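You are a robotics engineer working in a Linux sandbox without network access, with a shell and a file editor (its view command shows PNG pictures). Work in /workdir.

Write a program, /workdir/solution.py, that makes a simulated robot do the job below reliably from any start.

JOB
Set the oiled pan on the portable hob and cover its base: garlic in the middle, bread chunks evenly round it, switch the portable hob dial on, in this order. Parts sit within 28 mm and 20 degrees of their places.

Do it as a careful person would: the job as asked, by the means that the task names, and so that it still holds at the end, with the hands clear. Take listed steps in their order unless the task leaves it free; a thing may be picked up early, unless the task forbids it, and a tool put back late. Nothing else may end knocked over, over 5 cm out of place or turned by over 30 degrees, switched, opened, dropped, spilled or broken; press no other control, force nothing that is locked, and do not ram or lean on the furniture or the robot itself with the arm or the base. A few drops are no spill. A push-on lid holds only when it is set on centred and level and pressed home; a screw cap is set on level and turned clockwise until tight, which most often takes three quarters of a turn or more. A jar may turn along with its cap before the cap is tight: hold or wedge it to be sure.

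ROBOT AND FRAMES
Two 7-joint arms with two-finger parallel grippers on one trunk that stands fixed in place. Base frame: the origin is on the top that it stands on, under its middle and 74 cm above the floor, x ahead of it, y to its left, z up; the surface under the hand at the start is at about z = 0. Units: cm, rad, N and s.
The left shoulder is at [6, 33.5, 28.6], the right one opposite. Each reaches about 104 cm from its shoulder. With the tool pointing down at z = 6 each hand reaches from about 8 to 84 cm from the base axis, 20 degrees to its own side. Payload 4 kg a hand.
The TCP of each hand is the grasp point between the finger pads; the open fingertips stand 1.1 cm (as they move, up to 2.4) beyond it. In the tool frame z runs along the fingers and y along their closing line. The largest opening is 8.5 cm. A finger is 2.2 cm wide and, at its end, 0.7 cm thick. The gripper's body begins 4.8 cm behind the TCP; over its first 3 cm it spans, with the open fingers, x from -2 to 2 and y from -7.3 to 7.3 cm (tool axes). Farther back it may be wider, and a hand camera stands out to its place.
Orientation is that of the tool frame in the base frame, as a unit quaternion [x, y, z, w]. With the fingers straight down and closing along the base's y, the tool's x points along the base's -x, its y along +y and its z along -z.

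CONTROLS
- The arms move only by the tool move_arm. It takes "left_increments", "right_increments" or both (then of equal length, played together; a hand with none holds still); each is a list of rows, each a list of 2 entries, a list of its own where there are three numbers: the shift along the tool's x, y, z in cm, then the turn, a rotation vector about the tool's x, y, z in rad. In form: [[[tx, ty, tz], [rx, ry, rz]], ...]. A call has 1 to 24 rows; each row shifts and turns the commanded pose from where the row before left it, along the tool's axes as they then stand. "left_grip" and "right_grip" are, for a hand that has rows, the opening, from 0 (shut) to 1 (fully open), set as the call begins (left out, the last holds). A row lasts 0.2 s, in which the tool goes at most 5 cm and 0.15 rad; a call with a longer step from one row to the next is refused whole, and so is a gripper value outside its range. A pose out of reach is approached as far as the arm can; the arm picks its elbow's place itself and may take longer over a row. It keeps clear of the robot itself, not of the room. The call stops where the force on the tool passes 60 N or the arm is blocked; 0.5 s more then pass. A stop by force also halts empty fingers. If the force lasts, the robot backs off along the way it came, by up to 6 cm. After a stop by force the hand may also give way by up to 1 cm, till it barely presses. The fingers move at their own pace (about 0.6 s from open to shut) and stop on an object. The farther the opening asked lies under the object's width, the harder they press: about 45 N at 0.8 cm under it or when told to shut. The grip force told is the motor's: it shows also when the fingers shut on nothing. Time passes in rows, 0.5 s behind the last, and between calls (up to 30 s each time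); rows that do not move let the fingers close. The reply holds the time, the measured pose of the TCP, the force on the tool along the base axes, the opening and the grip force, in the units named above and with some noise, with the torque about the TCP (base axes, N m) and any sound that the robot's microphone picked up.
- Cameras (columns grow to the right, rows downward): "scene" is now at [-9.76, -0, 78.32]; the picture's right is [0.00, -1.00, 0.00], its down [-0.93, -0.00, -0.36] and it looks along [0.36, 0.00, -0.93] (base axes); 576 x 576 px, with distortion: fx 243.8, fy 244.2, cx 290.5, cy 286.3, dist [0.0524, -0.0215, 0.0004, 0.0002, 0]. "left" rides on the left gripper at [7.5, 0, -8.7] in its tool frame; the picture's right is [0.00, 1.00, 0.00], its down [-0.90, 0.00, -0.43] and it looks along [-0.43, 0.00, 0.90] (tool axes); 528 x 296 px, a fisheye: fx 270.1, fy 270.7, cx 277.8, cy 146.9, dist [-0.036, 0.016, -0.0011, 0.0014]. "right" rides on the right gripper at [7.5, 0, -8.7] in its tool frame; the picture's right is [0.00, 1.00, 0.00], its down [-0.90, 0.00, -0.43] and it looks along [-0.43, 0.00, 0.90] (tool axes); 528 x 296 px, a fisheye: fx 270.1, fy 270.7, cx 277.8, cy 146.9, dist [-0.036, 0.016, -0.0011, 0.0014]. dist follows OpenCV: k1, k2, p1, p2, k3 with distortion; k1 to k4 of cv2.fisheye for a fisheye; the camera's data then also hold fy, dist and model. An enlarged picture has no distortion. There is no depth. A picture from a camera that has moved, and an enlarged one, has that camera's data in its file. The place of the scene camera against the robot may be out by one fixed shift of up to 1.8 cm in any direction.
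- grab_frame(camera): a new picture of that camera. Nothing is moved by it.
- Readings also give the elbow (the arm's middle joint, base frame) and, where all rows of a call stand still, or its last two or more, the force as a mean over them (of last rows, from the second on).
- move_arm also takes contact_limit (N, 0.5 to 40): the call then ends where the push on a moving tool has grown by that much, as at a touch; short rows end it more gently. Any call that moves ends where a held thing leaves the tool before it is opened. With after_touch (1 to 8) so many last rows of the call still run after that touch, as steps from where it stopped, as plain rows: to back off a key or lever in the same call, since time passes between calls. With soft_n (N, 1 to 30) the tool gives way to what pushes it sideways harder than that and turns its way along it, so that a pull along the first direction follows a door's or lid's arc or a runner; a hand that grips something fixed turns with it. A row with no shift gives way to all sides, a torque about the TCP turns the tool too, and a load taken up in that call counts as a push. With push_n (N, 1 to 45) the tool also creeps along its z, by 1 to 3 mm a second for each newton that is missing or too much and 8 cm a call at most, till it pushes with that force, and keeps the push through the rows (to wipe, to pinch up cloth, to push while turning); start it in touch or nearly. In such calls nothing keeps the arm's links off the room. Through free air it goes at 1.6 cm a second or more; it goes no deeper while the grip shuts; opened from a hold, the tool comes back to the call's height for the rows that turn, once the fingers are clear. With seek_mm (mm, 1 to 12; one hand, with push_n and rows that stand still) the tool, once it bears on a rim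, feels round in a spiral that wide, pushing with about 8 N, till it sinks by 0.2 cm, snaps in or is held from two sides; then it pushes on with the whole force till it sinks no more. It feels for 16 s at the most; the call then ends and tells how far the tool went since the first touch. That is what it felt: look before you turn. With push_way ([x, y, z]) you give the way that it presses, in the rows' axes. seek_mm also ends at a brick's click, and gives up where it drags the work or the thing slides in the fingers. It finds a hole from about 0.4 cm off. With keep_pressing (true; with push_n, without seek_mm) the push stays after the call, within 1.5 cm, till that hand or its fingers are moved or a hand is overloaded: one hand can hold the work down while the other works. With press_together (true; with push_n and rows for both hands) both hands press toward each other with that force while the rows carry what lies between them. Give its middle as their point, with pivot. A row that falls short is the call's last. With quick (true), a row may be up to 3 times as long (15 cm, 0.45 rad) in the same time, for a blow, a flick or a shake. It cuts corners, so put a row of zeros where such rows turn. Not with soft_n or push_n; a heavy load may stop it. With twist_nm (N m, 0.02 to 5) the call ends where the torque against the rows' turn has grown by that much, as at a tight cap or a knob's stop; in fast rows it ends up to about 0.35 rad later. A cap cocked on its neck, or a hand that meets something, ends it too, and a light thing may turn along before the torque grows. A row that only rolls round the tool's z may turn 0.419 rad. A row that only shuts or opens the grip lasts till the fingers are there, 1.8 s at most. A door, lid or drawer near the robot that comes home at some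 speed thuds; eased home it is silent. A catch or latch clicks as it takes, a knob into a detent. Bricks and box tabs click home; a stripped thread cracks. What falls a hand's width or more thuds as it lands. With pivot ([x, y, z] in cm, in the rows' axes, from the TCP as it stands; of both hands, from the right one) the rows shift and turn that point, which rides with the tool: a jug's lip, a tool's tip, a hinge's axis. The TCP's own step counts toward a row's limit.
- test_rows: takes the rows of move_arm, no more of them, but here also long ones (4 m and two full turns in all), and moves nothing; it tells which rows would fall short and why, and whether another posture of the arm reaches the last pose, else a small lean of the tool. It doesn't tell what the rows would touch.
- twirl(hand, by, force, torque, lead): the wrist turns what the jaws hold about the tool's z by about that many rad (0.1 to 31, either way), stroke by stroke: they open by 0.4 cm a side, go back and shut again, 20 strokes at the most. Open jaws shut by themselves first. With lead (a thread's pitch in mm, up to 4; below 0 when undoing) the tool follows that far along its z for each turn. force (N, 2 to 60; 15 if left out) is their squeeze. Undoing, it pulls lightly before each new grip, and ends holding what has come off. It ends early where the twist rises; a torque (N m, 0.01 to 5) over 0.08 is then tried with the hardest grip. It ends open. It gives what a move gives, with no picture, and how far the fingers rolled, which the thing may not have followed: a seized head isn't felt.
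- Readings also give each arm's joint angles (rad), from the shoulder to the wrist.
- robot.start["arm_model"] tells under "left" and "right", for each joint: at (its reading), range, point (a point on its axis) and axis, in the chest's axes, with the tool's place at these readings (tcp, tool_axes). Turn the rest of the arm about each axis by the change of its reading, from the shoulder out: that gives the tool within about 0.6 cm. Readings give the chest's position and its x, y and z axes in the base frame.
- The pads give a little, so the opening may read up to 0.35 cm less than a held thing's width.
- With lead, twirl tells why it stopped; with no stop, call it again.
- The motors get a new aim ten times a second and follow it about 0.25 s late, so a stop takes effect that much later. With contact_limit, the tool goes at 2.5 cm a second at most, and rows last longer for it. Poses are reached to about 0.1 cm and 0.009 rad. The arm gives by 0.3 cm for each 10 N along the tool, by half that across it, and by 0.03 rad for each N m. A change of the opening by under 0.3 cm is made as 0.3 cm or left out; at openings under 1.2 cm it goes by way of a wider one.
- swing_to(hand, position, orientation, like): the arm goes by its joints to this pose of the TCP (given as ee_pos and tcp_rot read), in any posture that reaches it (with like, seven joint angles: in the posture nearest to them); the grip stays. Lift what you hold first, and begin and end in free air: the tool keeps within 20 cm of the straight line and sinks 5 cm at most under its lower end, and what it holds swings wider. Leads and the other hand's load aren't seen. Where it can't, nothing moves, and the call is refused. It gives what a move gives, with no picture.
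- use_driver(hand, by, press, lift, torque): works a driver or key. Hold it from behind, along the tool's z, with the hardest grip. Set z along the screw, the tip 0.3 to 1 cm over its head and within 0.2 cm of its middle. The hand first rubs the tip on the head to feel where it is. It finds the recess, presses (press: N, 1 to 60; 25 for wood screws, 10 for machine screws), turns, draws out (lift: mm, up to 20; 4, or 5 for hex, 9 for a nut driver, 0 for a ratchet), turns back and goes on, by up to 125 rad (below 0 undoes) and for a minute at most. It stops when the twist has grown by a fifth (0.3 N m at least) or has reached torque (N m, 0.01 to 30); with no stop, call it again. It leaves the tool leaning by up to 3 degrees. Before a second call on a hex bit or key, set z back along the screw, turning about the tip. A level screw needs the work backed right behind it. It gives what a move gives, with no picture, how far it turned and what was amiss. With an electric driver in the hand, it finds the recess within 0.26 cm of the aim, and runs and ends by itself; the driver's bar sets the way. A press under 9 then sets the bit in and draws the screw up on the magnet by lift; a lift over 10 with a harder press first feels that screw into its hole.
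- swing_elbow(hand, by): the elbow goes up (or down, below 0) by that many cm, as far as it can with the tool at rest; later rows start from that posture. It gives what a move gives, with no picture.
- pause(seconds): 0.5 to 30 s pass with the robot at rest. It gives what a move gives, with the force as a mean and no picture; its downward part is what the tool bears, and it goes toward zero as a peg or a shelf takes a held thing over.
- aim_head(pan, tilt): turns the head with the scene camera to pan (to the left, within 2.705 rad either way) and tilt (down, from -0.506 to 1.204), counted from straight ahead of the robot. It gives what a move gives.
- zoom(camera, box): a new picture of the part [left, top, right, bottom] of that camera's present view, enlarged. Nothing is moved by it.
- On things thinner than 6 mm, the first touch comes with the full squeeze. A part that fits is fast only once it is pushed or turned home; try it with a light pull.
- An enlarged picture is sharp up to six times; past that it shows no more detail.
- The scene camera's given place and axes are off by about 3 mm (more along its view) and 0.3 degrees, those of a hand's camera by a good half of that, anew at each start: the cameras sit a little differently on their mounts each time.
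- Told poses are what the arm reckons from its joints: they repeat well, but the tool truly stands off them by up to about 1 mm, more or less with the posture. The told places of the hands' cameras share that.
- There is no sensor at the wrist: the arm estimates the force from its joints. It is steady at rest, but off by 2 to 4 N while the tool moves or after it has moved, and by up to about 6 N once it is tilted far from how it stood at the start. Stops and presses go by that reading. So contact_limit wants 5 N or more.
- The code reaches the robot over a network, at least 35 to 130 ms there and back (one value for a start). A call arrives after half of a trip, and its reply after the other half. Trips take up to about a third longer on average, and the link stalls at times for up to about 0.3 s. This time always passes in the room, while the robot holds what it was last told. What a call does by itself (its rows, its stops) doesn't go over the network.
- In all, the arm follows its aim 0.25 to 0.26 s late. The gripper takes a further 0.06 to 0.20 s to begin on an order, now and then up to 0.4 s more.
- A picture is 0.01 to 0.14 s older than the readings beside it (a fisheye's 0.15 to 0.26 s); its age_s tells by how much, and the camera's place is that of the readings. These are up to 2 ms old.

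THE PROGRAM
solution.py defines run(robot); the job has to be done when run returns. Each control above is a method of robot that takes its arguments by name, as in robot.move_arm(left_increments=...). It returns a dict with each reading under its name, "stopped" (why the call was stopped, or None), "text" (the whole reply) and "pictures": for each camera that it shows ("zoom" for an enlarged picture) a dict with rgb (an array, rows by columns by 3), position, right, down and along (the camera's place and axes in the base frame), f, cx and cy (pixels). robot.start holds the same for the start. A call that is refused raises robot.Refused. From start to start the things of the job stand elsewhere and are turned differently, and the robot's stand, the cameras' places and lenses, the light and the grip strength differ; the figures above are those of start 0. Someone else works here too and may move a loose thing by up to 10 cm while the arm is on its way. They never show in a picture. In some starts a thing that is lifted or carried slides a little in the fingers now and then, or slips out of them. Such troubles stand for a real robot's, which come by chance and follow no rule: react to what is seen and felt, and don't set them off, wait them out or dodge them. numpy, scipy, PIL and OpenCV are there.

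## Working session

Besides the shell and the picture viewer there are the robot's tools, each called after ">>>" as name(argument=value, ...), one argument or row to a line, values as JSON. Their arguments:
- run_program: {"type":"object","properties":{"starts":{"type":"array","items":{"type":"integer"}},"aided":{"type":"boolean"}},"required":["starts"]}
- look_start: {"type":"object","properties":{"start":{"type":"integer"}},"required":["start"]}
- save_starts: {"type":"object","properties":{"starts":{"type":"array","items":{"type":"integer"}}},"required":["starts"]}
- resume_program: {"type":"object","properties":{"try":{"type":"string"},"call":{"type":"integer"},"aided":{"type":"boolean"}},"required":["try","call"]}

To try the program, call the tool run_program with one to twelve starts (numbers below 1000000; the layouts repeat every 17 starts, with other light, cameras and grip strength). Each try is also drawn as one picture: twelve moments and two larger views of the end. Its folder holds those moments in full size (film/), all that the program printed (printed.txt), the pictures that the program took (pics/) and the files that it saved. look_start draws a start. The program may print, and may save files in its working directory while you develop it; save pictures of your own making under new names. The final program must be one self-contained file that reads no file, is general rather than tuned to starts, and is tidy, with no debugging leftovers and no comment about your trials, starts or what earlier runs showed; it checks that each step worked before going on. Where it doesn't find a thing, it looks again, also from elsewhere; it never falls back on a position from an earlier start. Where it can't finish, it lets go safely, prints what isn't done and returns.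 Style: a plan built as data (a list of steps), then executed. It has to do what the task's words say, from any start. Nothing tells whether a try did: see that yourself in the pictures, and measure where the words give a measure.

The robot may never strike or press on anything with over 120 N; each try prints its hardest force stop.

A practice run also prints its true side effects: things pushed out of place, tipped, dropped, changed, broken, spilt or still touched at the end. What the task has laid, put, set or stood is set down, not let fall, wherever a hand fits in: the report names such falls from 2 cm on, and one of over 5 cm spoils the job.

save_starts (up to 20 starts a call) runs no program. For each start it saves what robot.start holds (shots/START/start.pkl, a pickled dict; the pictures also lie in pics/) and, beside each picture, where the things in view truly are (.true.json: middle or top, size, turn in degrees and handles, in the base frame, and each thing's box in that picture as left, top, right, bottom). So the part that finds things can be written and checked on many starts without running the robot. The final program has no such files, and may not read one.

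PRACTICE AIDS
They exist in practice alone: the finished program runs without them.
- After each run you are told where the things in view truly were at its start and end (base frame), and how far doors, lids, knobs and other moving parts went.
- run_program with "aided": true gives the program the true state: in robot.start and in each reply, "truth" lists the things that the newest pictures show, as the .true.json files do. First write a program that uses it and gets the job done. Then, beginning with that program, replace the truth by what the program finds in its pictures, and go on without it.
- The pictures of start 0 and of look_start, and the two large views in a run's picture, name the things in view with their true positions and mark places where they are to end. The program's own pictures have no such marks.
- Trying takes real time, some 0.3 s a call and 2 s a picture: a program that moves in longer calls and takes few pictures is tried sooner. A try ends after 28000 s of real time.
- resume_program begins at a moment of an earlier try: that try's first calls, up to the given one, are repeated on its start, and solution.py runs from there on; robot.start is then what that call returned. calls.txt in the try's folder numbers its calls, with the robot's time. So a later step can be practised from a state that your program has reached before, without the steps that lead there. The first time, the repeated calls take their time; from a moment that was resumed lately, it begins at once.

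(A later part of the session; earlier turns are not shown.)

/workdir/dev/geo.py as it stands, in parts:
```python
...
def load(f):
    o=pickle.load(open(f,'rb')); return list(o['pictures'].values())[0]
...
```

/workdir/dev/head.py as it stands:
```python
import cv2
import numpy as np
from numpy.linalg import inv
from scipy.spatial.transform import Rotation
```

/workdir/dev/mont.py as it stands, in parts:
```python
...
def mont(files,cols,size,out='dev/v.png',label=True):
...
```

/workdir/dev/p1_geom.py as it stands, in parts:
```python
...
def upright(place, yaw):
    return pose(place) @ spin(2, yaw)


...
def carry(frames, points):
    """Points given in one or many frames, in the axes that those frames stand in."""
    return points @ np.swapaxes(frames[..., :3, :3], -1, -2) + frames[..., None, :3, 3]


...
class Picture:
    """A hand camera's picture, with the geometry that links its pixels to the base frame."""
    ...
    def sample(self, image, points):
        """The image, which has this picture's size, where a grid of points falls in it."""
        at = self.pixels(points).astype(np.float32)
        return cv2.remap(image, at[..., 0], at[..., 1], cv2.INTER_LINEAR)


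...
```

```bash
cd /workdir; cat dev/p2_arm.py dev/collect.py; cat dev/geo.py dev/mont.py
```

```text
# ------------------------------------------------------------------ the arms

FULL_OPENING = 8.5
PAD_HALF_WIDTH, PAD_LENGTH = 1.1, 3.75
STILL = [[0, 0, 0], [0, 0, 0]]


def fingertip(opening):
    """How far the fingertips stand beyond the TCP; they swing on links."""
    return np.sqrt(5.75 ** 2 - (opening / 2 - 0.57) ** 2) - 3.3


def hand_balls(opening):
    """The hand and wrist as balls in the tool frame."""
    inner, tip = opening / 2, fingertip(opening)
    finger = [(x, inner + y, tip - up, 0) for x in np.linspace(-PAD_HALF_WIDTH, PAD_HALF_WIDTH, 3)
              for y in (0, 0.75) for up in (0, 0.9, 1.8, 2.7)]
    finger += [(side * (0.73 + 0.62 * share), inner + 1.4 + 1.95 * share, tip - 0.65 - 4.2 * share, 0)
               for side in (-1, 0, 1) for share in np.linspace(0, 1, 7)]
    finger += [(0, inner + 2.0, tip - 6.0, 1.5), (0, inner / 2 + 3.8, -5.5, 1.6), (0, 5.7, -7.6, 1.6),
               (0, 2.0, -6.8, 2.1), (5.0, 2.5, -16, 3.3)]
    body = [(0, 0, -6.8, 2.1), (-4.3, 0, -10.5, 2.7), (8.2, 0, -10, 2.7), (0, 0, -12, 4.2), (0, 0, -16, 4.2),
            (0, 0, -21, 4.8), (0, 0, -26, 4.8), (0, 0, -31, 5.5)]
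    return np.vstack([finger, np.multiply(finger, [1, -1, 1, 1]), body])


def eased(count):
    """Shares of a way, for rows that start and end gently."""
    pace = np.minimum(1, np.minimum(np.arange(count) + 1, count - np.arange(count)) / 2.5)
    return np.cumsum(pace) / pace.sum()


class Arm:
    """One arm: its reach with the elbow upright, its moves, its fingers and its camera."""

    def __init__(self, robot, side):
        self.robot, self.side, self.reply = robot, side, robot.start
        model = robot.start["arm_model"][side]
        shoulder, elbow, wrist = (np.array(model["point"][i]) for i in (1, 3, 5))
        self.foot = np.add(robot.start["chest position"], model["point"][0])
        self.shoulder = np.array([*self.foot[:2], robot.start["chest position"][2] + shoulder[2]])
        self.upper, self.fore, self.hand = length(elbow - shoulder), length(wrist - elbow), length(model["tcp"] - wrist)
        self.sense = np.sign(model["axis"][0][2])
        self.limits = np.array(model["range"])[[0, 1, 3, 4, 5, 6], 1] - [0.3, 0.3, 0.04, 0.9, 0.1, 0.2]
        self.lens = {key: value for key, value in robot.start["pictures"][side].items() if key != "rgb"}
        view = Picture(self.lens)
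        self.mount = inv(self.pose) @ pose(view.eye, view.axes.T)

    def reading(self, name):
        return np.array(self.reply[f"{self.side}_{name}"], float)

    @property
    def pose(self):
        return pose(self.reading("ee_pos"), Rotation.from_quat(self.reading("tcp_rot")).as_matrix())

    @property
    def opening(self):
        return float(self.reading("width"))

    def angles(self, tool):
        """The six angles that give a tool pose with the elbow upright."""
        wrist = tool[:3, 3] - self.hand * tool[:3, 2] - self.shoulder
        span = length(wrist)
        bend = np.arccos(np.clip((span ** 2 - self.upper ** 2 - self.fore ** 2) / (2 * self.upper * self.fore), -1, 1))
        lean = np.arccos(wrist[2] / span) - np.arctan2(self.fore * np.sin(bend), self.upper + self.fore * np.cos(bend))
        swing = np.arctan2(wrist[1], wrist[0])
        rest = spin(1, -lean - bend) @ spin(2, -swing) @ tool
        return np.array([swing, lean, bend, np.arctan2(rest[1, 2], rest[0, 2]), np.arccos(np.clip(rest[2, 2], -1, 1)),
                         np.arctan2(-rest[2, 1], rest[2, 0])])

    def links(self, angles):
        """The elbow's place and the tool's pose at six angles."""
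        swing, lean, bend, twist, nod, roll = angles
        elbow = pose(self.shoulder) @ spin(2, swing) @ spin(1, lean) @ pose(self.upper * UP)
        wrist = elbow @ spin(1, bend) @ pose(self.fore * UP) @ spin(2, twist) @ spin(1, nod)
        return elbow[:3, 3], wrist @ spin(2, roll + np.pi) @ pose(self.hand * UP)

    def reaches(self, *tools):
        """Whether the arm can pass through these poses, which lie close together."""
        angles = np.array([self.angles(tool) for tool in tools])
        return bool((np.abs(angles) < self.limits).all() and (angles[:, [2, 4]] > 0.3).all()
                    and (np.abs(np.diff(angles, axis=0)) < 2).all())

    def line(self, start, goal, step=2.5):
        far, turn = apart(start, goal)
        return [between(start, goal, share) for share in eased(int(max(far / step, turn / 0.12)) + 2)]

    def arc(self, start, goal, step=3.5):
        """Poses from start to goal with all joints turning evenly, so that none runs into its stop."""
        first, last = self.angles(start), self.angles(goal)
        rough = [self.links(first + share * (last - first))[1] for share in np.linspace(0, 1, 11)]
        far, turn = 10 * np.max([apart(a, b) for a, b in zip(rough, rough[1:])], axis=0)
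        shares = eased(int(max(far / step, turn / 0.135)) + 3)
        return [self.links(first + share * (last - first))[1] for share in shares[:-1]] + [goal]

    def order(self, rows, **options):
        self.reply = self.robot.move_arm(**{f"{self.side}_increments": rows}, **options)

    def follow(self, path, **options):
        """Move through the poses and come to rest on the last."""
        steps = [inv(a) @ b for a, b in zip([self.pose] + path, path)]
        rows = [[step[:3, 3].tolist(), Rotation.from_matrix(step[:3, :3]).as_rotvec().tolist()] for step in steps]
        rows.append(STILL)
        for first in range(0, len(rows), 24):
            self.order(rows[first:first + 24], **options)
            if self.reply["stopped"]:
                raise Trouble(f"the {self.side} arm {self.reply['stopped']}")
        far, turn = apart(self.pose, path[-1])
        if far > 0.7 or turn > 0.08:
            raise Trouble(f"the {self.side} arm fell {far:.1f} cm and {turn:.2f} rad short")

    def slide(self, goal, step=2.5, **options):
        self.follow(self.line(self.pose, goal, step), **options)

    def swing(self, goal):
        """Go to a pose in free air by the joints, ending with the elbow upright."""
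        swing, lean, bend, twist, nod, roll = self.angles(goal)
        like = [self.sense * swing, lean, 0, bend, -self.sense * twist, nod, -self.sense * roll]
        self.reply = self.robot.swing_to(hand=self.side, position=goal[:3, 3].tolist(), like=[float(q) for q in like],
                                         orientation=Rotation.from_matrix(goal[:3, :3]).as_quat().tolist())

    def grip(self, opening):
        """Set the fingers and wait until they have come to rest."""
        self.order([STILL] * 3, **{f"{self.side}_grip": float(np.clip(opening / FULL_OPENING, 0, 1))})
        for _ in range(4):
            before = self.opening
            if abs(before - opening) < 0.08:
                break
            self.order([STILL] * 2)
            if abs(self.opening - before) < 0.04:
                break

    def look(self):
        return Picture(self.robot.grab_frame(camera=self.side)["pictures"][self.side])

    def view_from(self, tool):
        """The camera's geometry at a tool pose, without a picture."""
        right, down, along, eye = (tool @ self.mount)[:3].T
        return Picture({**self.lens, "position": eye, "right": right, "down": down, "along": along})

    def look_closely(self, point, radius):
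        """An enlarged picture of what lies within a radius of a point."""
        view = self.view_from(self.pose)
        middle, half = view.pixels(point), view.focal[0] * radius / length(point - view.eye)
        size = self.robot.start["pictures"][self.side]["rgb"].shape[1::-1]
        middle = np.clip(middle, half, np.subtract(size, half))
        box = [int(round(edge)) for edge in (*np.maximum(middle - half, 0), *np.minimum(middle + half, size))]
        return Picture(self.robot.zoom(camera=self.side, box=box)["pictures"]["zoom"])

    def aimed_at(self, point, distance, yaw, pitch):
        """The tool pose whose camera has the point at a distance, in the part of its view above the fingers."""
        tool = downward((0, 0, 0), yaw, pitch)
        camera = tool @ self.mount @ spin(0, 0.2) @ pose(distance * UP)
        return pose(point - camera[:3, 3]) @ tool

    def route(self, start, goal, solids, balls, margin):
        """A path between two poses that keeps the balls clear of the solids: as low as may be, or None."""
        ends = clearance(solids, carry_balls(np.array([start, goal]), balls))
        low, high = sorted([start[2, 3], goal[2, 3]])
        for level in (low, high, high + 3, high + 7, high + 12, high + 20):
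            first, last = (raised(end, max(0, level - end[2, 3])) for end in (start, goal))
            if not (self.reaches(first) and self.reaches(last, goal)):
                continue
            legs = [self.line(start, first) if level > start[2, 3] + 0.2 else [], self.arc(first, last),
                    self.line(last, goal) if level > goal[2, 3] + 0.2 else []]
            needs = [min(margin, ends[0] - 0.1), min(margin, ends.min() - 0.1), min(margin, ends[1] - 0.1)]
            if all(clearance(solids, carry_balls(np.array(leg), balls)).min() >= need
                   for leg, need in zip(legs, needs) if leg):
                return sum(legs, [])
        return None

import pickle
def keep(name,pic):
    pickle.dump(dict(rgb=pic.rgb,position=pic.eye,right=pic.axes[0],down=pic.axes[1],along=pic.axes[2],f=pic.focal[0],fy=pic.focal[1],cx=pic.middle[0],cy=pic.middle[1],dist=pic.bend,model='fisheye' if pic.bend is not None else None),open(name+'.pkl','wb'))
def run(robot):
    L,R=Arm(robot,'left'),Arm(robot,'right')
    truth=robot.start['truth']; pickle.dump(truth,open('truth.pkl','wb'))
    get=lambda n:[t for t in truth if t['name']==n]
    H=np.array(get('portable hob dial')[0]['centre'])*[1,1,0]+[15,6.5,0]; lf=get('leaflet')[0]
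    solids=[lambda p:p[...,2],block(pose(H),(-17.5,-13,0),(12.5,13,7.5)),column(R.foot,6,60),column(np.zeros(3),6,90),
            block(upright(np.array(lf['centre'])*[1,1,0],np.radians(lf['yaw']+90))@pose((-9.65,0,0))@spin(1,0.45),(0,-22,0),(10,22,30)),block(pose(),(0,-60,0),(60,0,5))]
    for a in (L,R): a.slide(raised(a.pose,38-a.pose[2,3]))
    def survey(a,x,y): return a.aimed_at(np.array([x,y,0.]),46,a.sense*-0.0,0.25)
    L.swing(survey(L,42,40)); R.swing(survey(R,42,-36))
    balls=hand_balls(8.5)
    for a,pts in ((L,[(42,40),(42,14),(22,14),(24,40)]),(R,[(42,-36),(42,-12),(22,-12),(24,-36)])):
        for x,y in pts:
            g=survey(a,x,y)
            if not a.reaches(g): print('no reach',x,y,a.angles(g)); continue
            a.follow(a.arc(a.pose,g)); keep(f's_{a.side}_{x}_{y}',a.look())
        if a is L: a.follow(a.arc(a.pose,survey(a,30,45)))
    C=sorted(get('bread chunk'),key=lambda t:-t['tilt']); rs=np.random.RandomState(int(C[0]['centre'][0]*10))
    C=[c for c in C if c['tilt']>5]+[C[i] for i in rs.permutation(8) if C[i]['tilt']<=5][:3]+get('garlic clove')
    for i,c in enumerate(C):
        P=np.array(c['centre'])+rs.uniform(-.6,.6,3); opts=[]
        for yaw in np.radians(np.arange(0,360,30)):
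            for pitch in (0.25,-0.25) if c['tilt']<60 else (0.25,-0.25,-0.6):
                g=R.aimed_at(P,25,yaw,pitch)
                if R.reaches(g) and clearance(solids,carry_balls(g,balls))>2: opts.append((g,(R.view_from(g).eye-P)/25))
        chosen=[min(opts,key=lambda o:-o[1][2]+0.02*abs(R.angles(o[0])[5]))]
        for k in range(2 if c['tilt']<60 else 7): chosen.append(max(opts,key=lambda o:min(length(o[1]-q[1]) for q in chosen)))
        for k,(g,d) in enumerate(sorted(chosen,key=lambda o:R.angles(o[0])[5]*(1 if R.angles(R.pose)[5]<0 else -1))):
            path=R.route(R.pose,g,solids,balls,1.5)
            if path is None: print('no route'); continue
            try: R.follow(path)
            except Trouble as e: print(e,R.angles(g).round(2),R.reading('joint angles')); continue
            keep(f"z_{truth.index(c)}_{k}",R.look_closely(P,4.8))
        print(c['centre'],len(opts),'elbow off',round(length(R.links(R.angles(R.pose))[0]-R.reading('elbow')),1),R.reply['time'])
import pickle,numpy as np,cv2,sys
sys.path.insert(0,'dev')
from base import *
def load(f):
    o=pickle.load(open(f,'rb')); return list(o['pictures'].values())[0]
def rays(p,uv):
    uv=np.atleast_2d(np.array(uv,float))
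    x=(uv[:,0]-p['cx'])/p['f']; y=(uv[:,1]-p['cy'])/p.get('fy',p['f'])
    if p.get('model')=='fisheye':
        td=np.hypot(x,y)+1e-9;t=td.copy();k=p['dist']
        for _ in range(8): t=td/(1+k[0]*t**2+k[1]*t**4+k[2]*t**6+k[3]*t**8)
        x,y,z=x/td*np.sin(t),y/td*np.sin(t),np.cos(t)
    else: z=np.ones_like(x)
    d=np.outer(x,p['right'])+np.outer(y,p['down'])+np.outer(z,p['along'])
    return d/np.linalg.norm(d,axis=1)[:,None]
def hit(p,uv,z):
    d=rays(p,uv); return p['position']+d*((z-p['position'][2])/d[:,2])[:,None]
def plane(p,o,ex,ey,w,h,res):
    a,b=np.meshgrid(np.arange(0,w,res),np.arange(0,h,res))
    P=np.array(o)+a[...,None]*np.array(ex)+b[...,None]*np.array(ey)
    uv=project(p,P.reshape(-1,3)).reshape(*a.shape,2).astype(np.float32)
    return cv2.remap(p['rgb'],uv[...,0],uv[...,1],cv2.INTER_CUBIC)
import sys,glob,cv2,numpy as np
def mont(files,cols,size,out='dev/v.png',label=True):
    ims=[]
    for f in files:
        im=cv2.imread(f) if isinstance(f,str) else f
        h,w=im.shape[:2]; im=cv2.resize(im,(size,int(size*h/w)),interpolation=cv2.INTER_AREA if w>size else cv2.INTER_CUBIC)
        if label and isinstance(f,str): cv2.putText(im,f.split('/')[-1][:-4],(3,14),0,0.45,(255,0,255),1)
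        ims.append(im)
    H=max(i.shape[0] for i in ims)
    ims=[np.pad(i,((0,H-i.shape[0]),(0,0),(0,0))) for i in ims]
    while len(ims)%cols: ims.append(ims[0]*0)
    cv2.imwrite(out,np.vstack([np.hstack(ims[i:i+cols]) for i in range(0,len(ims),cols)]))
if __name__=='__main__':
    mont(sys.argv[3:],int(sys.argv[1]),int(sys.argv[2]))
```

```bash
cd /workdir; ls runs/011_start0 runs/012_start1 runs/005_start4 | head -120; cat > dev/lib.py <<'E'
import pickle,glob,sys,os
exec(open('/workdir/dev/head.py').read()); exec(open('/workdir/dev/p1_geom.py').read())
sys.path.insert(0,'/workdir/dev')
from mont import mont
RUN={int(d.split('start')[1]):d for d in glob.glob('/workdir/runs/01[12]_start*')}
def pic(f):
    o=pickle.load(open(f,'rb'))
    return Picture(list(o['pictures'].values())[0] if 'pictures' in o else o)
def truth(s): return pickle.load(open(RUN[s]+'/truth.pkl','rb'))
def show(ims,cols,size,out='/workdir/dev/v.png'):
    mont([np.ascontiguousarray(i[...,::-1]) if i.ndim==3 else np.dstack([i]*3) for i in ims],cols,size,out)
E
python - <<'E'
exec(open('dev/lib.py').read())
for t in truth(0): print(t)
E
```

```text
runs/005_start4:
c_0_0.pkl
c_0_0.png
c_0_1.pkl
c_0_1.png
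c_0_2.pkl
c_0_2.png
c_120_1.pkl
c_120_1.png
c_180_0.pkl
c_180_0.png
c_180_1.pkl
c_180_1.png
c_180_2.pkl
c_180_2.png
c_210_2.pkl
c_210_2.png
c_240_1.pkl
c_240_1.png
c_240_2.pkl
c_240_2.png
c_270_0.pkl
c_270_0.png
c_270_2.pkl
c_270_2.png
c_300_1.pkl
c_300_1.png
c_300_2.pkl
c_300_2.png
c_30_2.pkl
c_30_2.png
c_330_2.pkl
c_330_2.png
c_60_1.pkl
c_60_1.png
c_90_0.pkl
c_90_0.png
calls.txt
film
film.png
pics
printed.txt
solution.py

runs/011_start0:
calls.txt
film
film.png
pics
printed.txt
s_left_22_14.pkl
s_left_24_40.pkl
s_left_42_14.pkl
s_left_42_40.pkl
s_right_22_-12.pkl
s_right_24_-36.pkl
s_right_42_-12.pkl
s_right_42_-36.pkl
solution.py
truth.pkl
z_1_0.pkl
z_1_1.pkl
z_1_2.pkl
z_2_0.pkl
z_2_1.pkl
z_2_2.pkl
z_3_0.pkl
z_3_1.pkl
z_3_2.pkl
z_6_0.pkl
z_6_1.pkl
z_6_2.pkl
z_7_0.pkl
z_7_2.pkl
z_8_0.pkl
z_8_1.pkl
z_8_2.pkl

runs/012_start1:
calls.txt
film
film.png
pics
printed.txt
s_left_22_14.pkl
s_left_24_40.pkl
s_left_42_14.pkl
s_left_42_40.pkl
s_right_22_-12.pkl
s_right_24_-36.pkl
s_right_42_-12.pkl
s_right_42_-36.pkl
solution.py
truth.pkl
z_1_0.pkl
z_1_1.pkl
z_1_2.pkl
z_3_1.pkl
z_5_0.pkl
z_5_1.pkl
z_5_2.pkl
z_8_0.pkl
z_8_1.pkl
z_8_2.pkl
{'name': 'oiled pan', 'centre': [47.2, 26.5, 3.3], 'size': [21.6, 34.4, 6.6], 'yaw': 15.0, 'tilt': 0, 'foot_top_z': [0.0, 6.6]}
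{'name': 'garlic clove', 'centre': [43.6, -16.4, 0.9], 'size': [3.5, 2.2, 1.7], 'yaw': -55.0, 'tilt': 0, 'foot_top_z': [0.0, 1.8]}
{'name': 'bread chunk', 'centre': [27.3, -11.7, 2.3], 'size': [4.7, 3.8, 3.0], 'yaw': -178.0, 'tilt': 43, 'foot_top_z': [-0.1, 4.8]}
{'name': 'bread chunk', 'centre': [29.6, -38.6, 2.4], 'size': [4.7, 3.8, 3.0], 'yaw': -73.0, 'tilt': 32, 'foot_top_z': [-0.3, 5.1]}
{'name': 'bread chunk', 'centre': [13.4, -18.8, 1.5], 'size': [4.7, 3.8, 3.0], 'yaw': -22.0, 'tilt': 0, 'foot_top_z': [0.0, 3.0]}
{'name': 'bread chunk', 'centre': [22.6, -34.9, 3.1], 'size': [4.7, 3.8, 3.0], 'yaw': -23.0, 'tilt': 0, 'foot_top_z': [1.6, 4.6]}
{'name': 'bread chunk', 'centre': [39.9, -41.7, 1.5], 'size': [4.7, 3.8, 3.0], 'yaw': 63.0, 'tilt': 0, 'foot_top_z': [0.0, 3.0]}
{'name': 'bread chunk', 'centre': [15.7, -27.1, 1.5], 'size': [4.7, 3.8, 3.0], 'yaw': 80.0, 'tilt': 0, 'foot_top_z': [0.0, 3.0]}
{'name': 'bread chunk', 'centre': [37.8, -24.9, 3.1], 'size': [4.7, 3.8, 3.0], 'yaw': 91.0, 'tilt': 0, 'foot_top_z': [1.6, 4.6]}
{'name': 'bread chunk', 'centre': [40.6, -34.9, 3.1], 'size': [4.7, 3.8, 3.0], 'yaw': -162.0, 'tilt': 0, 'foot_top_z': [1.6, 4.6]}
{'name': 'portable hob dial', 'centre': [18.8, -3.1, 6.3], 'handles': [[18.8, -3.1, 6.4]], 'moves': 'turns', 'axis': [0.0, 0.0, -1.0], 'pivot': [18.8, -3.1, 5.3], 'now': 0.0, 'shut_open': [0.0, 90.0]}
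{'name': 'leaflet', 'centre': [57.4, -26.6, 13.3], 'size': [42.0, 19.3, 26.5], 'yaw': -90.0, 'tilt': 0, 'foot_top_z': [0.0, 26.5]}
{'name': 'bread board', 'centre': [30.0, -25.1, 0.8], 'size': [24.0, 24.0, 1.6], 'yaw': -90.0, 'tilt': 0, 'foot_top_z': [0.0, 1.6]}
```

```bash
cd /workdir; rm -f dev/v.png; python - <<'E'
exec(open('dev/lib.py').read())
fs=sorted(glob.glob(RUN[0]+'/s_*.pkl')); print(fs)
show([pic(f).rgb for f in fs],2,528)
E
ls dev/v.png
```

```text
['/workdir/runs/011_start0/s_left_22_14.pkl', '/workdir/runs/011_start0/s_left_24_40.pkl', '/workdir/runs/011_start0/s_left_42_14.pkl', '/workdir/runs/011_start0/s_left_42_40.pkl', '/workdir/runs/011_start0/s_right_22_-12.pkl', '/workdir/runs/011_start0/s_right_24_-36.pkl', '/workdir/runs/011_start0/s_right_42_-12.pkl', '/workdir/runs/011_start0/s_right_42_-36.pkl']
dev/v.png
```

View /workdir/dev/v.png

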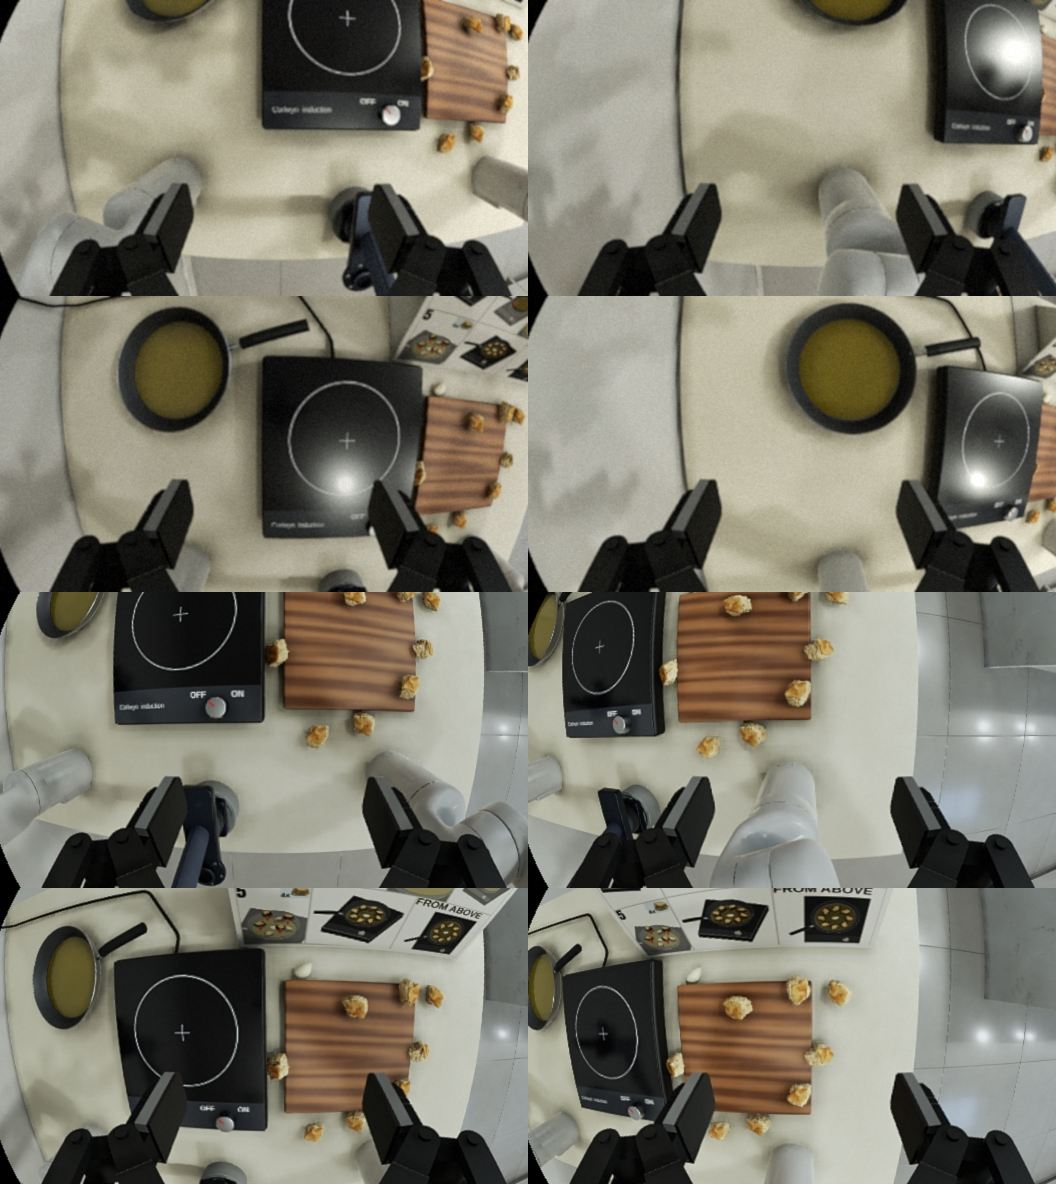

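```bash
cd /workdir; rm -f dev/v.png; python - <<'E'
exec(open('dev/lib.py').read())
fs=sorted(glob.glob(RUN[0]+'/z_*.pkl')); print([pic(f).rgb.shape for f in fs][:3], pic(fs[0]).focal)
show([pic(f).rgb for f in fs],6,220)
print(len(glob.glob('runs/01[12]*/z_*')))
E
ls dev/v.png
```

```text
[(528, 528, 3), (528, 528, 3), (528, 528, 3)] [1273.4 1273.4]
245
dev/v.png
```

View /workdir/dev/v.png

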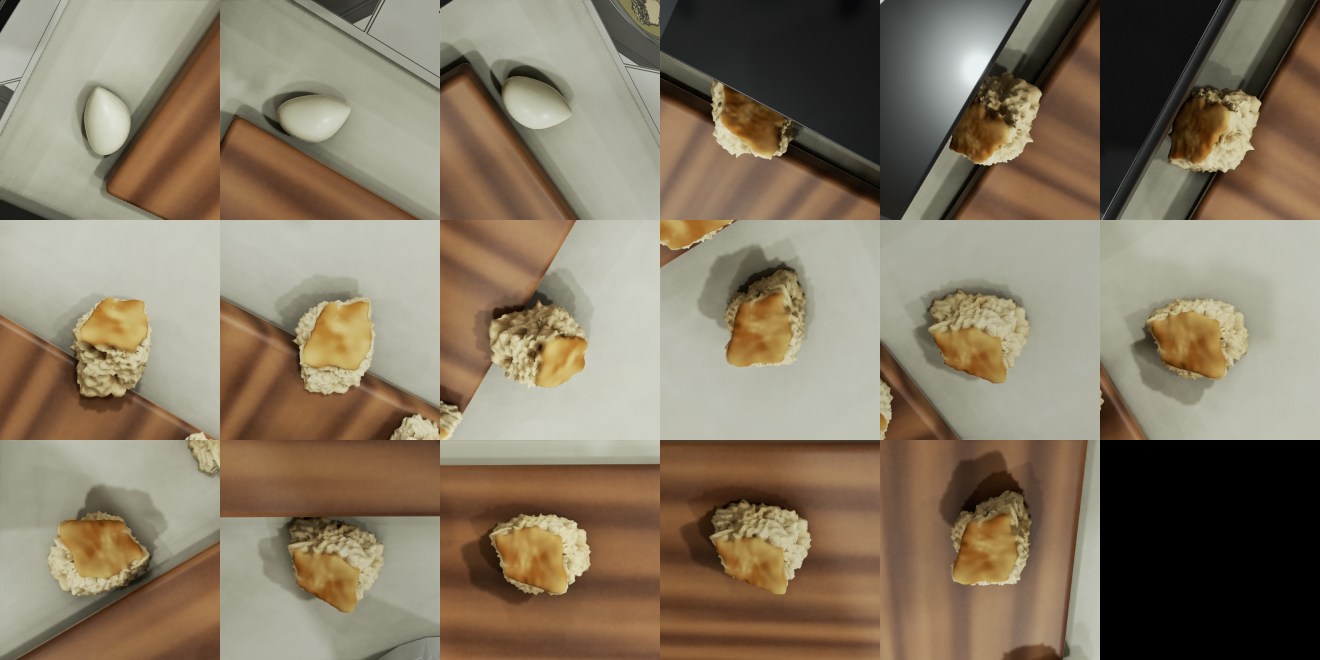

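```bash
cd /workdir; rm -f dev/v.png; python - <<'E'
exec(open('dev/lib.py').read())
ims=[]
for s in (8,10,15,3):
    T=truth(s)
    for i,t in enumerate(T):
        if t.get('tilt',0)>60:
            fs=sorted(glob.glob(RUN[s]+f'/z_{i}_*.pkl')); print(s,i,t,len(fs))
            ims+= [pic(f).rgb for f in fs]+[np.zeros((528,528,3),np.uint8)]*(8-len(fs))
show(ims,8,170)
E
ls dev/v.png
```

```text
8 7 {'name': 'bread chunk', 'centre': [50.8, -8.5, 1.2], 'size': [4.7, 3.8, 3.0], 'yaw': -167.0, 'tilt': 165, 'foot_top_z': [-1.0, 3.4]} 8
10 7 {'name': 'bread chunk', 'centre': [46.6, -16.6, 1.5], 'size': [4.7, 3.8, 3.0], 'yaw': 166.0, 'tilt': 101, 'foot_top_z': [-0.8, 3.8]} 8
15 7 {'name': 'bread chunk', 'centre': [47.4, -6.3, 2.0], 'size': [4.7, 3.8, 3.0], 'yaw': 29.0, 'tilt': 78, 'foot_top_z': [-1.1, 5.1]} 8
3 1 {'name': 'garlic clove', 'centre': [23.1, -1.2, 0.8], 'size': [3.5, 2.2, 1.7], 'yaw': 176.0, 'tilt': 151, 'foot_top_z': [-0.9, 2.4]} 8
dev/v.png
```

View /workdir/dev/v.png

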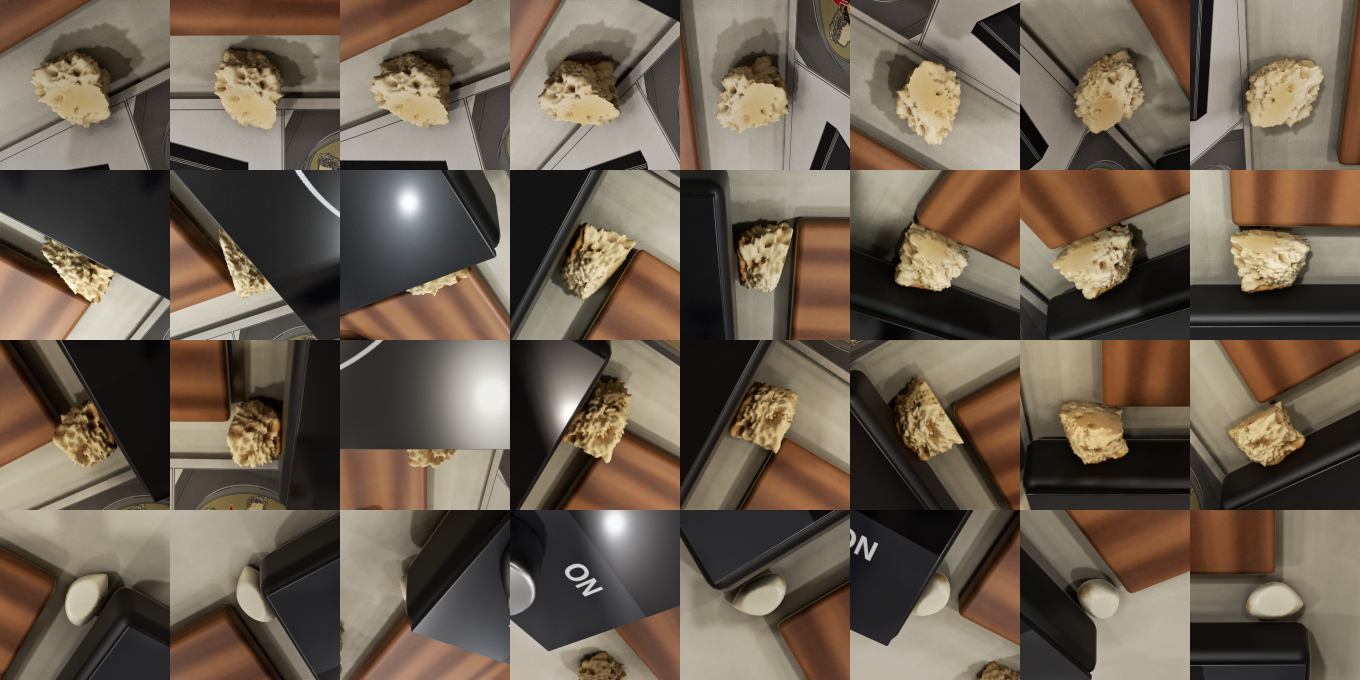

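```bash
cd /workdir; rm -f dev/v.png; python - <<'E'
exec(open('dev/lib.py').read())
ims=[];g=[]
for s in range(17):
    T=truth(s); 
    fs=sorted(glob.glob(RUN[s]+f'/z_*_*.pkl'))
    def kind(f):
        t=T[int(f.split('/')[-1].split('_')[1])]
        return 'g' if t['name'][0]=='g' else 'b' if t['centre'][2]>3 else 't'
    for k in 'gbt':
        c=[f for f in fs if kind(f)==k]
        im=pic(c[-1]).rgb.copy() if c else np.zeros((528,528,3),np.uint8)
        im=im[60:468,60:468].copy()
        cv2.putText(im,str(s),(5,40),0,1.4,(255,0,255),3); ims.append(im)
show(ims,9,155)
E
ls dev/v.png
```

```text
dev/v.png
```

View /workdir/dev/v.png

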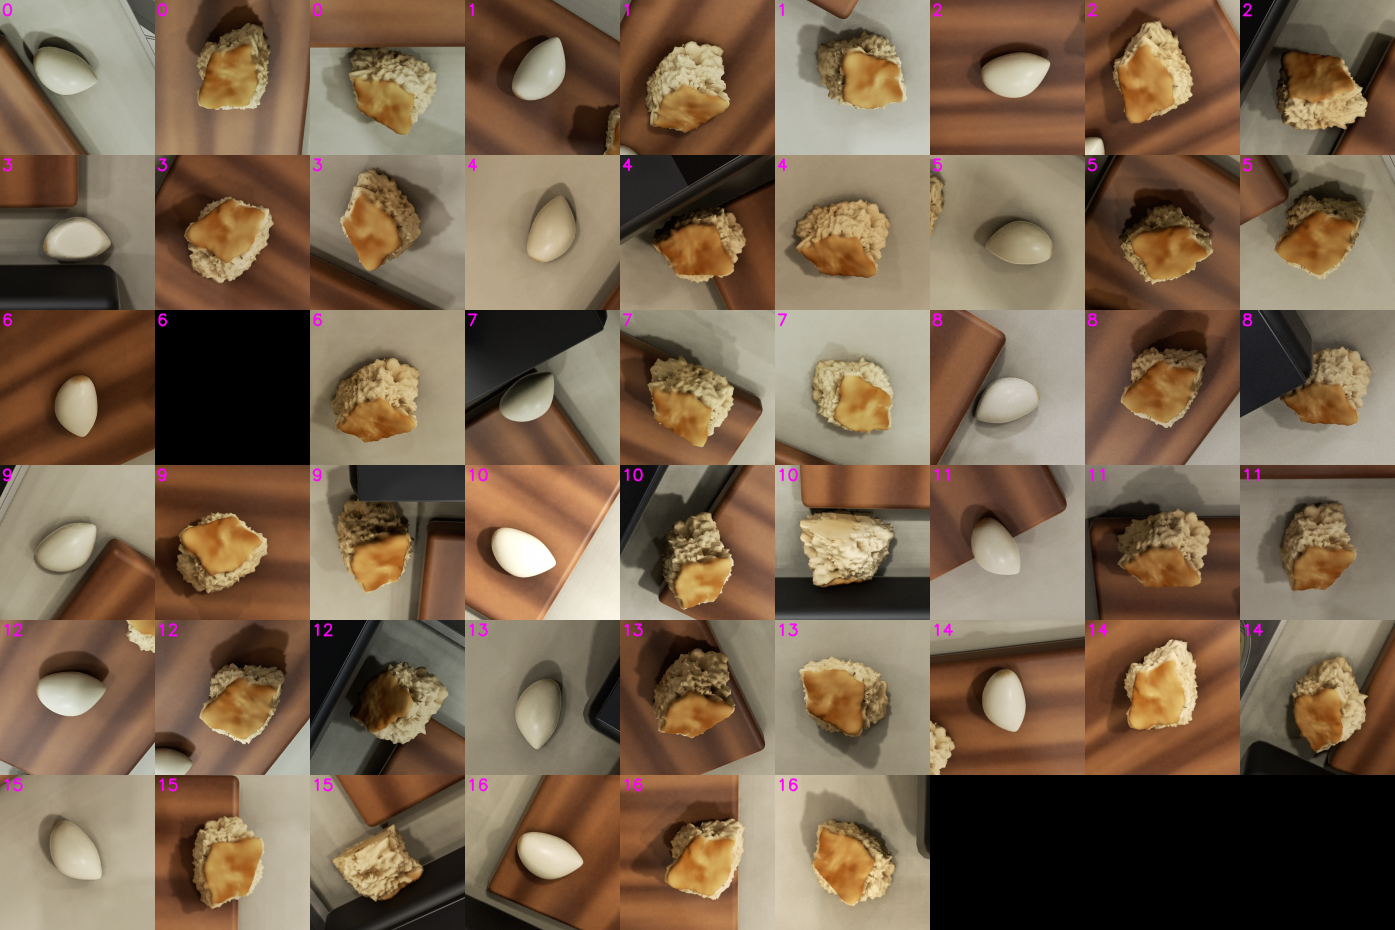

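```bash
cd /workdir
rm -f dev/v.png; python - <<'E'
exec(open('dev/lib.py').read())
ims=[]
sel=[]
for s,k in ((4,'t'),(5,'b'),(8,'t'),(10,'b'),(12,'t'),(13,'b'),(14,'b'),(15,'t'),(9,'t')):
    T=truth(s); fs=sorted(glob.glob(RUN[s]+f'/z_*_*.pkl'))
    def kind(f):
        t=T[int(f.split('/')[-1].split('_')[1])]
        return 'g' if t['name'][0]=='g' else 'b' if t['centre'][2]>3 else 't'
    sel.append([f for f in fs if kind(f)==k][-1])
rows=[[],[],[],[],[]]
for f in sel:
    im=cv2.resize(pic(f).rgb,(264,264),interpolation=cv2.INTER_AREA).astype(np.float32)
    L=np.log(im+8); a=L[...,0]-L[...,1]; b=L[...,1]-L[...,2]; l=L[...,1]
    gx=cv2.Sobel(l,-1,1,0)/8; gy=cv2.Sobel(l,-1,0,1)/8
    G=lambda x,s=2.0:cv2.GaussianBlur(x,(0,0),s)
    xx,yy,xy=G(gx*gx),G(gy*gy),G(gx*gy); lo=np.sqrt(np.maximum((xx+yy)/2-np.sqrt(((xx-yy)/2)**2+xy**2),0))
    u=lambda x,lo,hi:np.clip((x-lo)/(hi-lo)*255,0,255).astype(np.uint8)
    for r,x in zip(rows,(im.astype(np.uint8),u(a,-0.1,0.9),u(b,0,1.4),u(b-0.8*a,-0.1,0.7),u(lo,0,0.05))): r.append(x[30:234,30:234])
show(sum(rows,[]),9,155)
E
ls dev/v.png
```

```text
dev/v.png
```

View /workdir/dev/v.png

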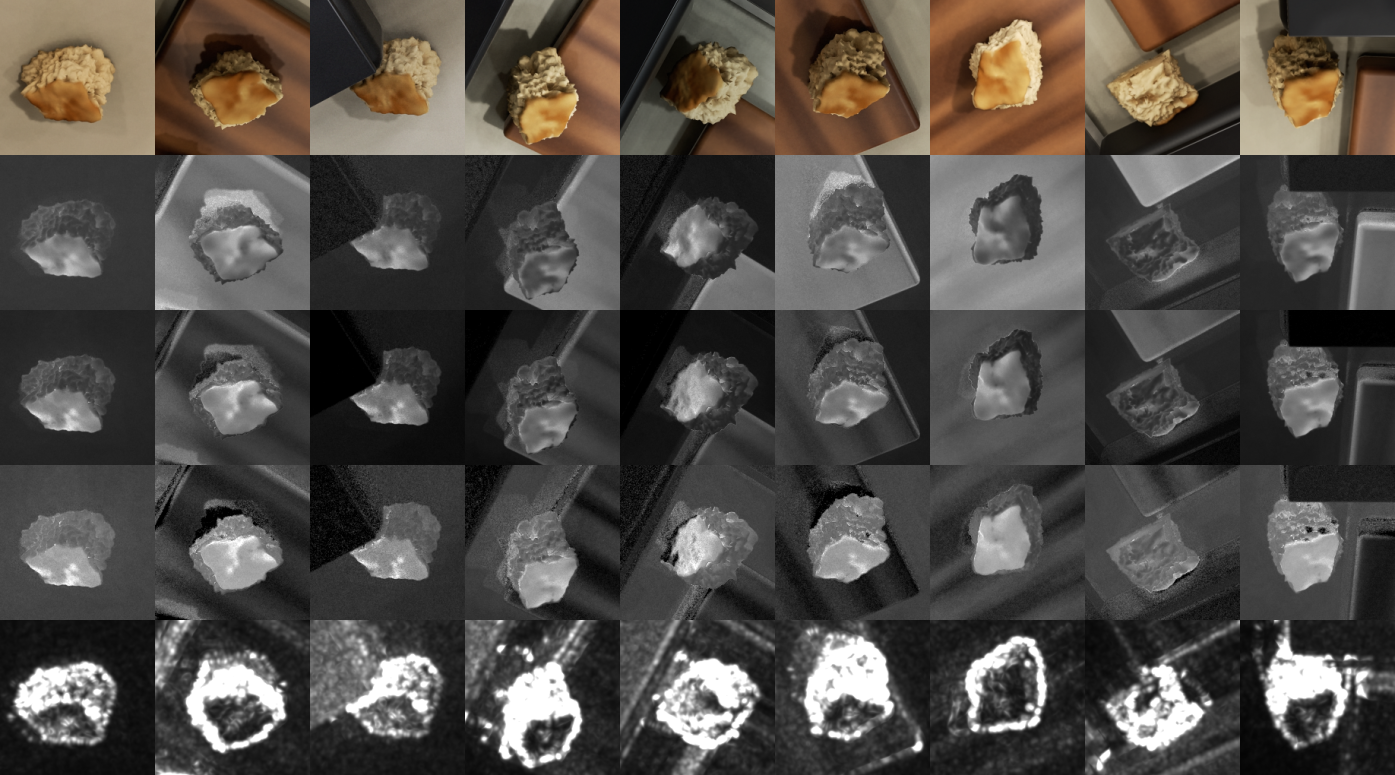

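```bash
cd /workdir; cat >> dev/lib.py <<'E'
def logs(rgb):
    L=np.log(rgb.astype(np.float32)+8); return np.dstack([L[...,0]-L[...,1],L[...,1]-L[...,2],L[...,1]])
_W={}
def white(s,side='right'):
    if (s,side) not in _W:
        g=np.stack(np.meshgrid(np.arange(12,48,.5),np.arange(-45,45,.5),[0.]),-1)[:,:,0]; v=[]
        for f in glob.glob(RUN[s]+f'/s_{side}*.pkl'):
            p=pic(f); x=logs(p.sample(p.rgb,g)).reshape(-1,3); v.append(x[x[:,2]>np.percentile(x[:,2],75)])
        _W[s,side]=np.median(np.vstack(v),0)
    return _W[s,side]
def tpose(t): return upright(t['centre'],np.radians(t['yaw']))
def zooms(name,ok=lambda t:True):
    for s in range(17):
        T=truth(s)
        for i,t in enumerate(T):
            fs=sorted(glob.glob(RUN[s]+f'/z_{i}_*.pkl'))
            if t['name']==name and fs and ok(t): yield s,i,t,fs
def hob_of(s): return np.array([t for t in truth(s) if t['name']=='portable hob dial'][0]['centre'])*[1,1,0]+[15,6.5,0]
E
cat > dev/m1.py <<'E'
exec(open('dev/lib.py').read())
def rough(p,w):
    im=cv2.resize(p.rgb,(264,264),interpolation=cv2.INTER_AREA); x=logs(im); a=x[...,0]-w[0]; b=x[...,1]-w[1]
    G=lambda x,s:cv2.GaussianBlur(x,(0,0),s)
    y=G(b-0.8*a,1); food=(y>0.035)&(x[...,2]>np.log(30)); crust=(G(b,1)>0.52)&(y>0.2)
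    food=cv2.morphologyEx(food.astype(np.uint8),cv2.MORPH_OPEN,np.ones((3,3))); food=cv2.morphologyEx(food,cv2.MORPH_CLOSE,np.ones((5,5)))
    return im,food,crust.astype(np.uint8)
if __name__=='__main__':
    for s in range(17): print(s,white(s).round(2),white(s,'left').round(2))
    ims=[]
    for s,i,t,fs in list(zooms('bread chunk'))[::2]:
        im,food,crust=rough(pic(fs[-1]),white(s))
        for m,c in ((food,(0,255,0)),(crust,(0,0,255))): cv2.drawContours(im,cv2.findContours(m,cv2.RETR_LIST,1)[0],-1,c,1)
        ims.append(im[30:234,30:234])
    show(ims[:32],8,170)
E
rm -f dev/v.png; python dev/m1.py; ls dev/v.png
```

```text
0 [-0.01  0.1   5.23] [0.02 0.12 5.25]
1 [0.   0.06 5.29] [-0.01  0.07  5.28]
2 [0.04 0.11 5.29] [0.04 0.1  5.24]
3 [0.03 0.07 5.29] [0.03 0.06 5.3 ]
4 [0.08 0.13 5.29] [0.08 0.14 5.23]
5 [0.04 0.12 5.33] [0.   0.09 5.32]
6 [0.07 0.18 5.16] [0.04 0.14 5.21]
7 [0.01 0.11 5.28] [0.02 0.14 5.3 ]
8 [0.03 0.06 5.25] [0.02 0.08 5.3 ]
9 [0.05 0.14 5.23] [0.06 0.15 5.2 ]
10 [0.02 0.08 5.29] [0.06 0.11 5.16]
11 [0.05 0.08 5.25] [-0.03  0.06  5.17]
12 [-0.01  0.06  5.26] [-0.07  0.04  5.27]
13 [0.04 0.11 5.31] [-0.02  0.08  5.23]
14 [0.05 0.12 5.24] [0.03 0.14 5.16]
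15 [0.05 0.13 5.22] [0.   0.06 5.56]
16 [0.05 0.11 5.32] [0.05 0.14 5.28]
dev/v.png
```

View /workdir/dev/v.png

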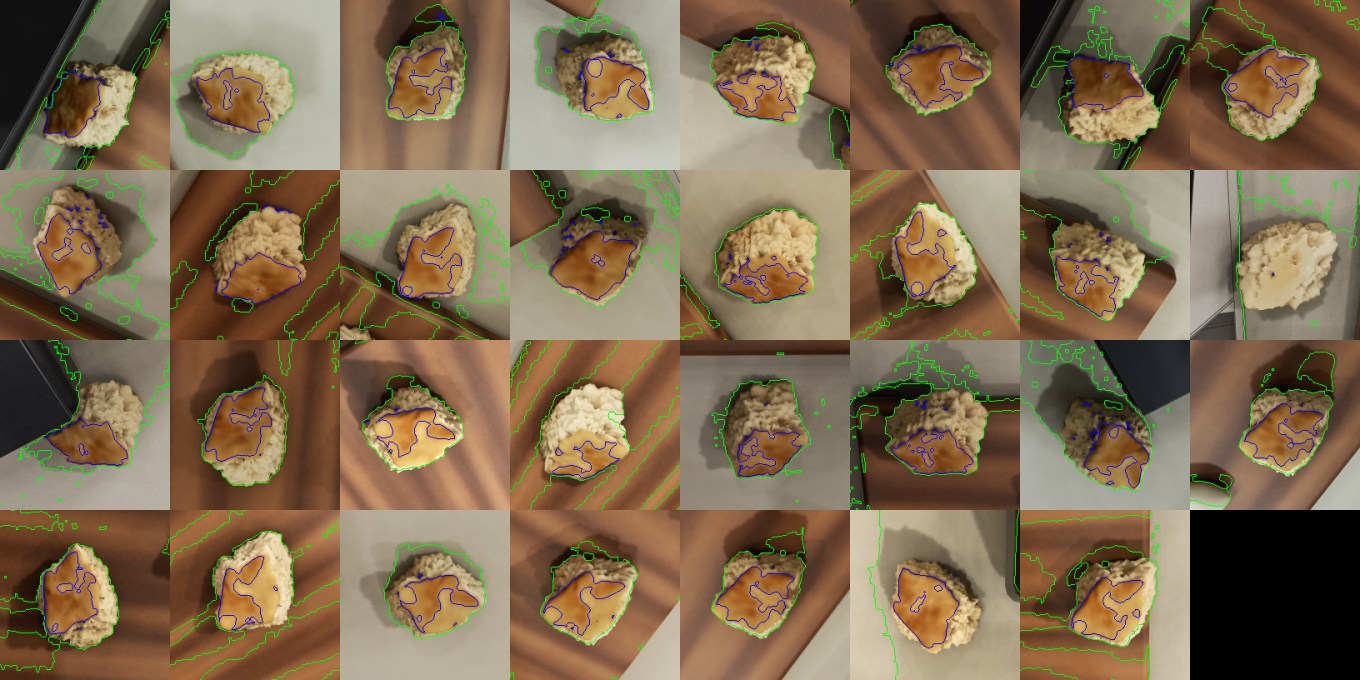

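```bash
cd /workdir; cat > dev/m2.py <<'E'
exec(open('dev/lib.py').read())
G=lambda x,s:cv2.GaussianBlur(x,(0,0),s)
def small(p,n=264):
    k=n/p.rgb.shape[1]; p.rgb=cv2.resize(p.rgb,None,fx=k,fy=k,interpolation=cv2.INTER_AREA); p.focal=p.focal*k; p.middle=(p.middle+.5)*k-.5; return p
def rough(p,w):
    x=logs(p.rgb); a=x[...,0]-w[0]; b=x[...,1]-w[1]; l=x[...,2]
    y=G(b-0.8*a,1)
    gx=cv2.Sobel(l,-1,1,0)/8; gy=cv2.Sobel(l,-1,0,1)/8
    xx,yy,xy=G(gx*gx,1.5),G(gy*gy,1.5),G(gx*gy,1.5); lo=np.sqrt(np.maximum((xx+yy)/2-np.sqrt(((xx-yy)/2)**2+xy**2),0))
    crust=cv2.morphologyEx(((G(b,1)>0.40)&(y>0.2)&(lo<0.03)).astype(np.uint8),cv2.MORPH_OPEN,np.ones((5,5)))
    food=((y>0.12)|((lo>0.015)&(y>0.03)))&(l>np.log(30))
    food=cv2.morphologyEx(food.astype(np.uint8)|crust,cv2.MORPH_OPEN,np.ones((3,3))); food=cv2.morphologyEx(food,cv2.MORPH_CLOSE,np.ones((7,7)))
    return food.astype(np.float32),crust.astype(np.float32)
if __name__=='__main__':
    xs,ys,zs=np.arange(-3,3.01,.1),np.arange(-2.6,2.61,.1),np.arange(-1.8,1.81,.3)
    V=np.stack(np.meshgrid(zs,ys[::-1],xs,indexing='ij'),-1)[...,::-1]
    F=C=0;n=0
    for s,i,t,fs in zooms('bread chunk',lambda t:t['tilt']<2):
        for f in fs:
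            p=small(pic(f)); food,crust=rough(p,white(s)); P=carry(tpose(t),V.reshape(-1,len(xs),3))
            F=F+p.sample(food,P); C=C+p.sample(crust,P); n+=1
    F=(F/n).reshape(V.shape[:3]); C=(C/n).reshape(V.shape[:3]); print(n,zs.round(1))
    cm=lambda x:cv2.applyColorMap((x*255).astype(np.uint8),cv2.COLORMAP_TURBO)[...,::-1]
    show([cm(x) for x in F[1:]]+[cm(x) for x in C[7:]],6,220)
E
rm -f dev/v.png; python dev/m2.py; ls dev/v.png
```

```text
146 [-1.8 -1.5 -1.2 -0.9 -0.6 -0.3  0.   0.3  0.6  0.9  1.2  1.5  1.8]
dev/v.png
```

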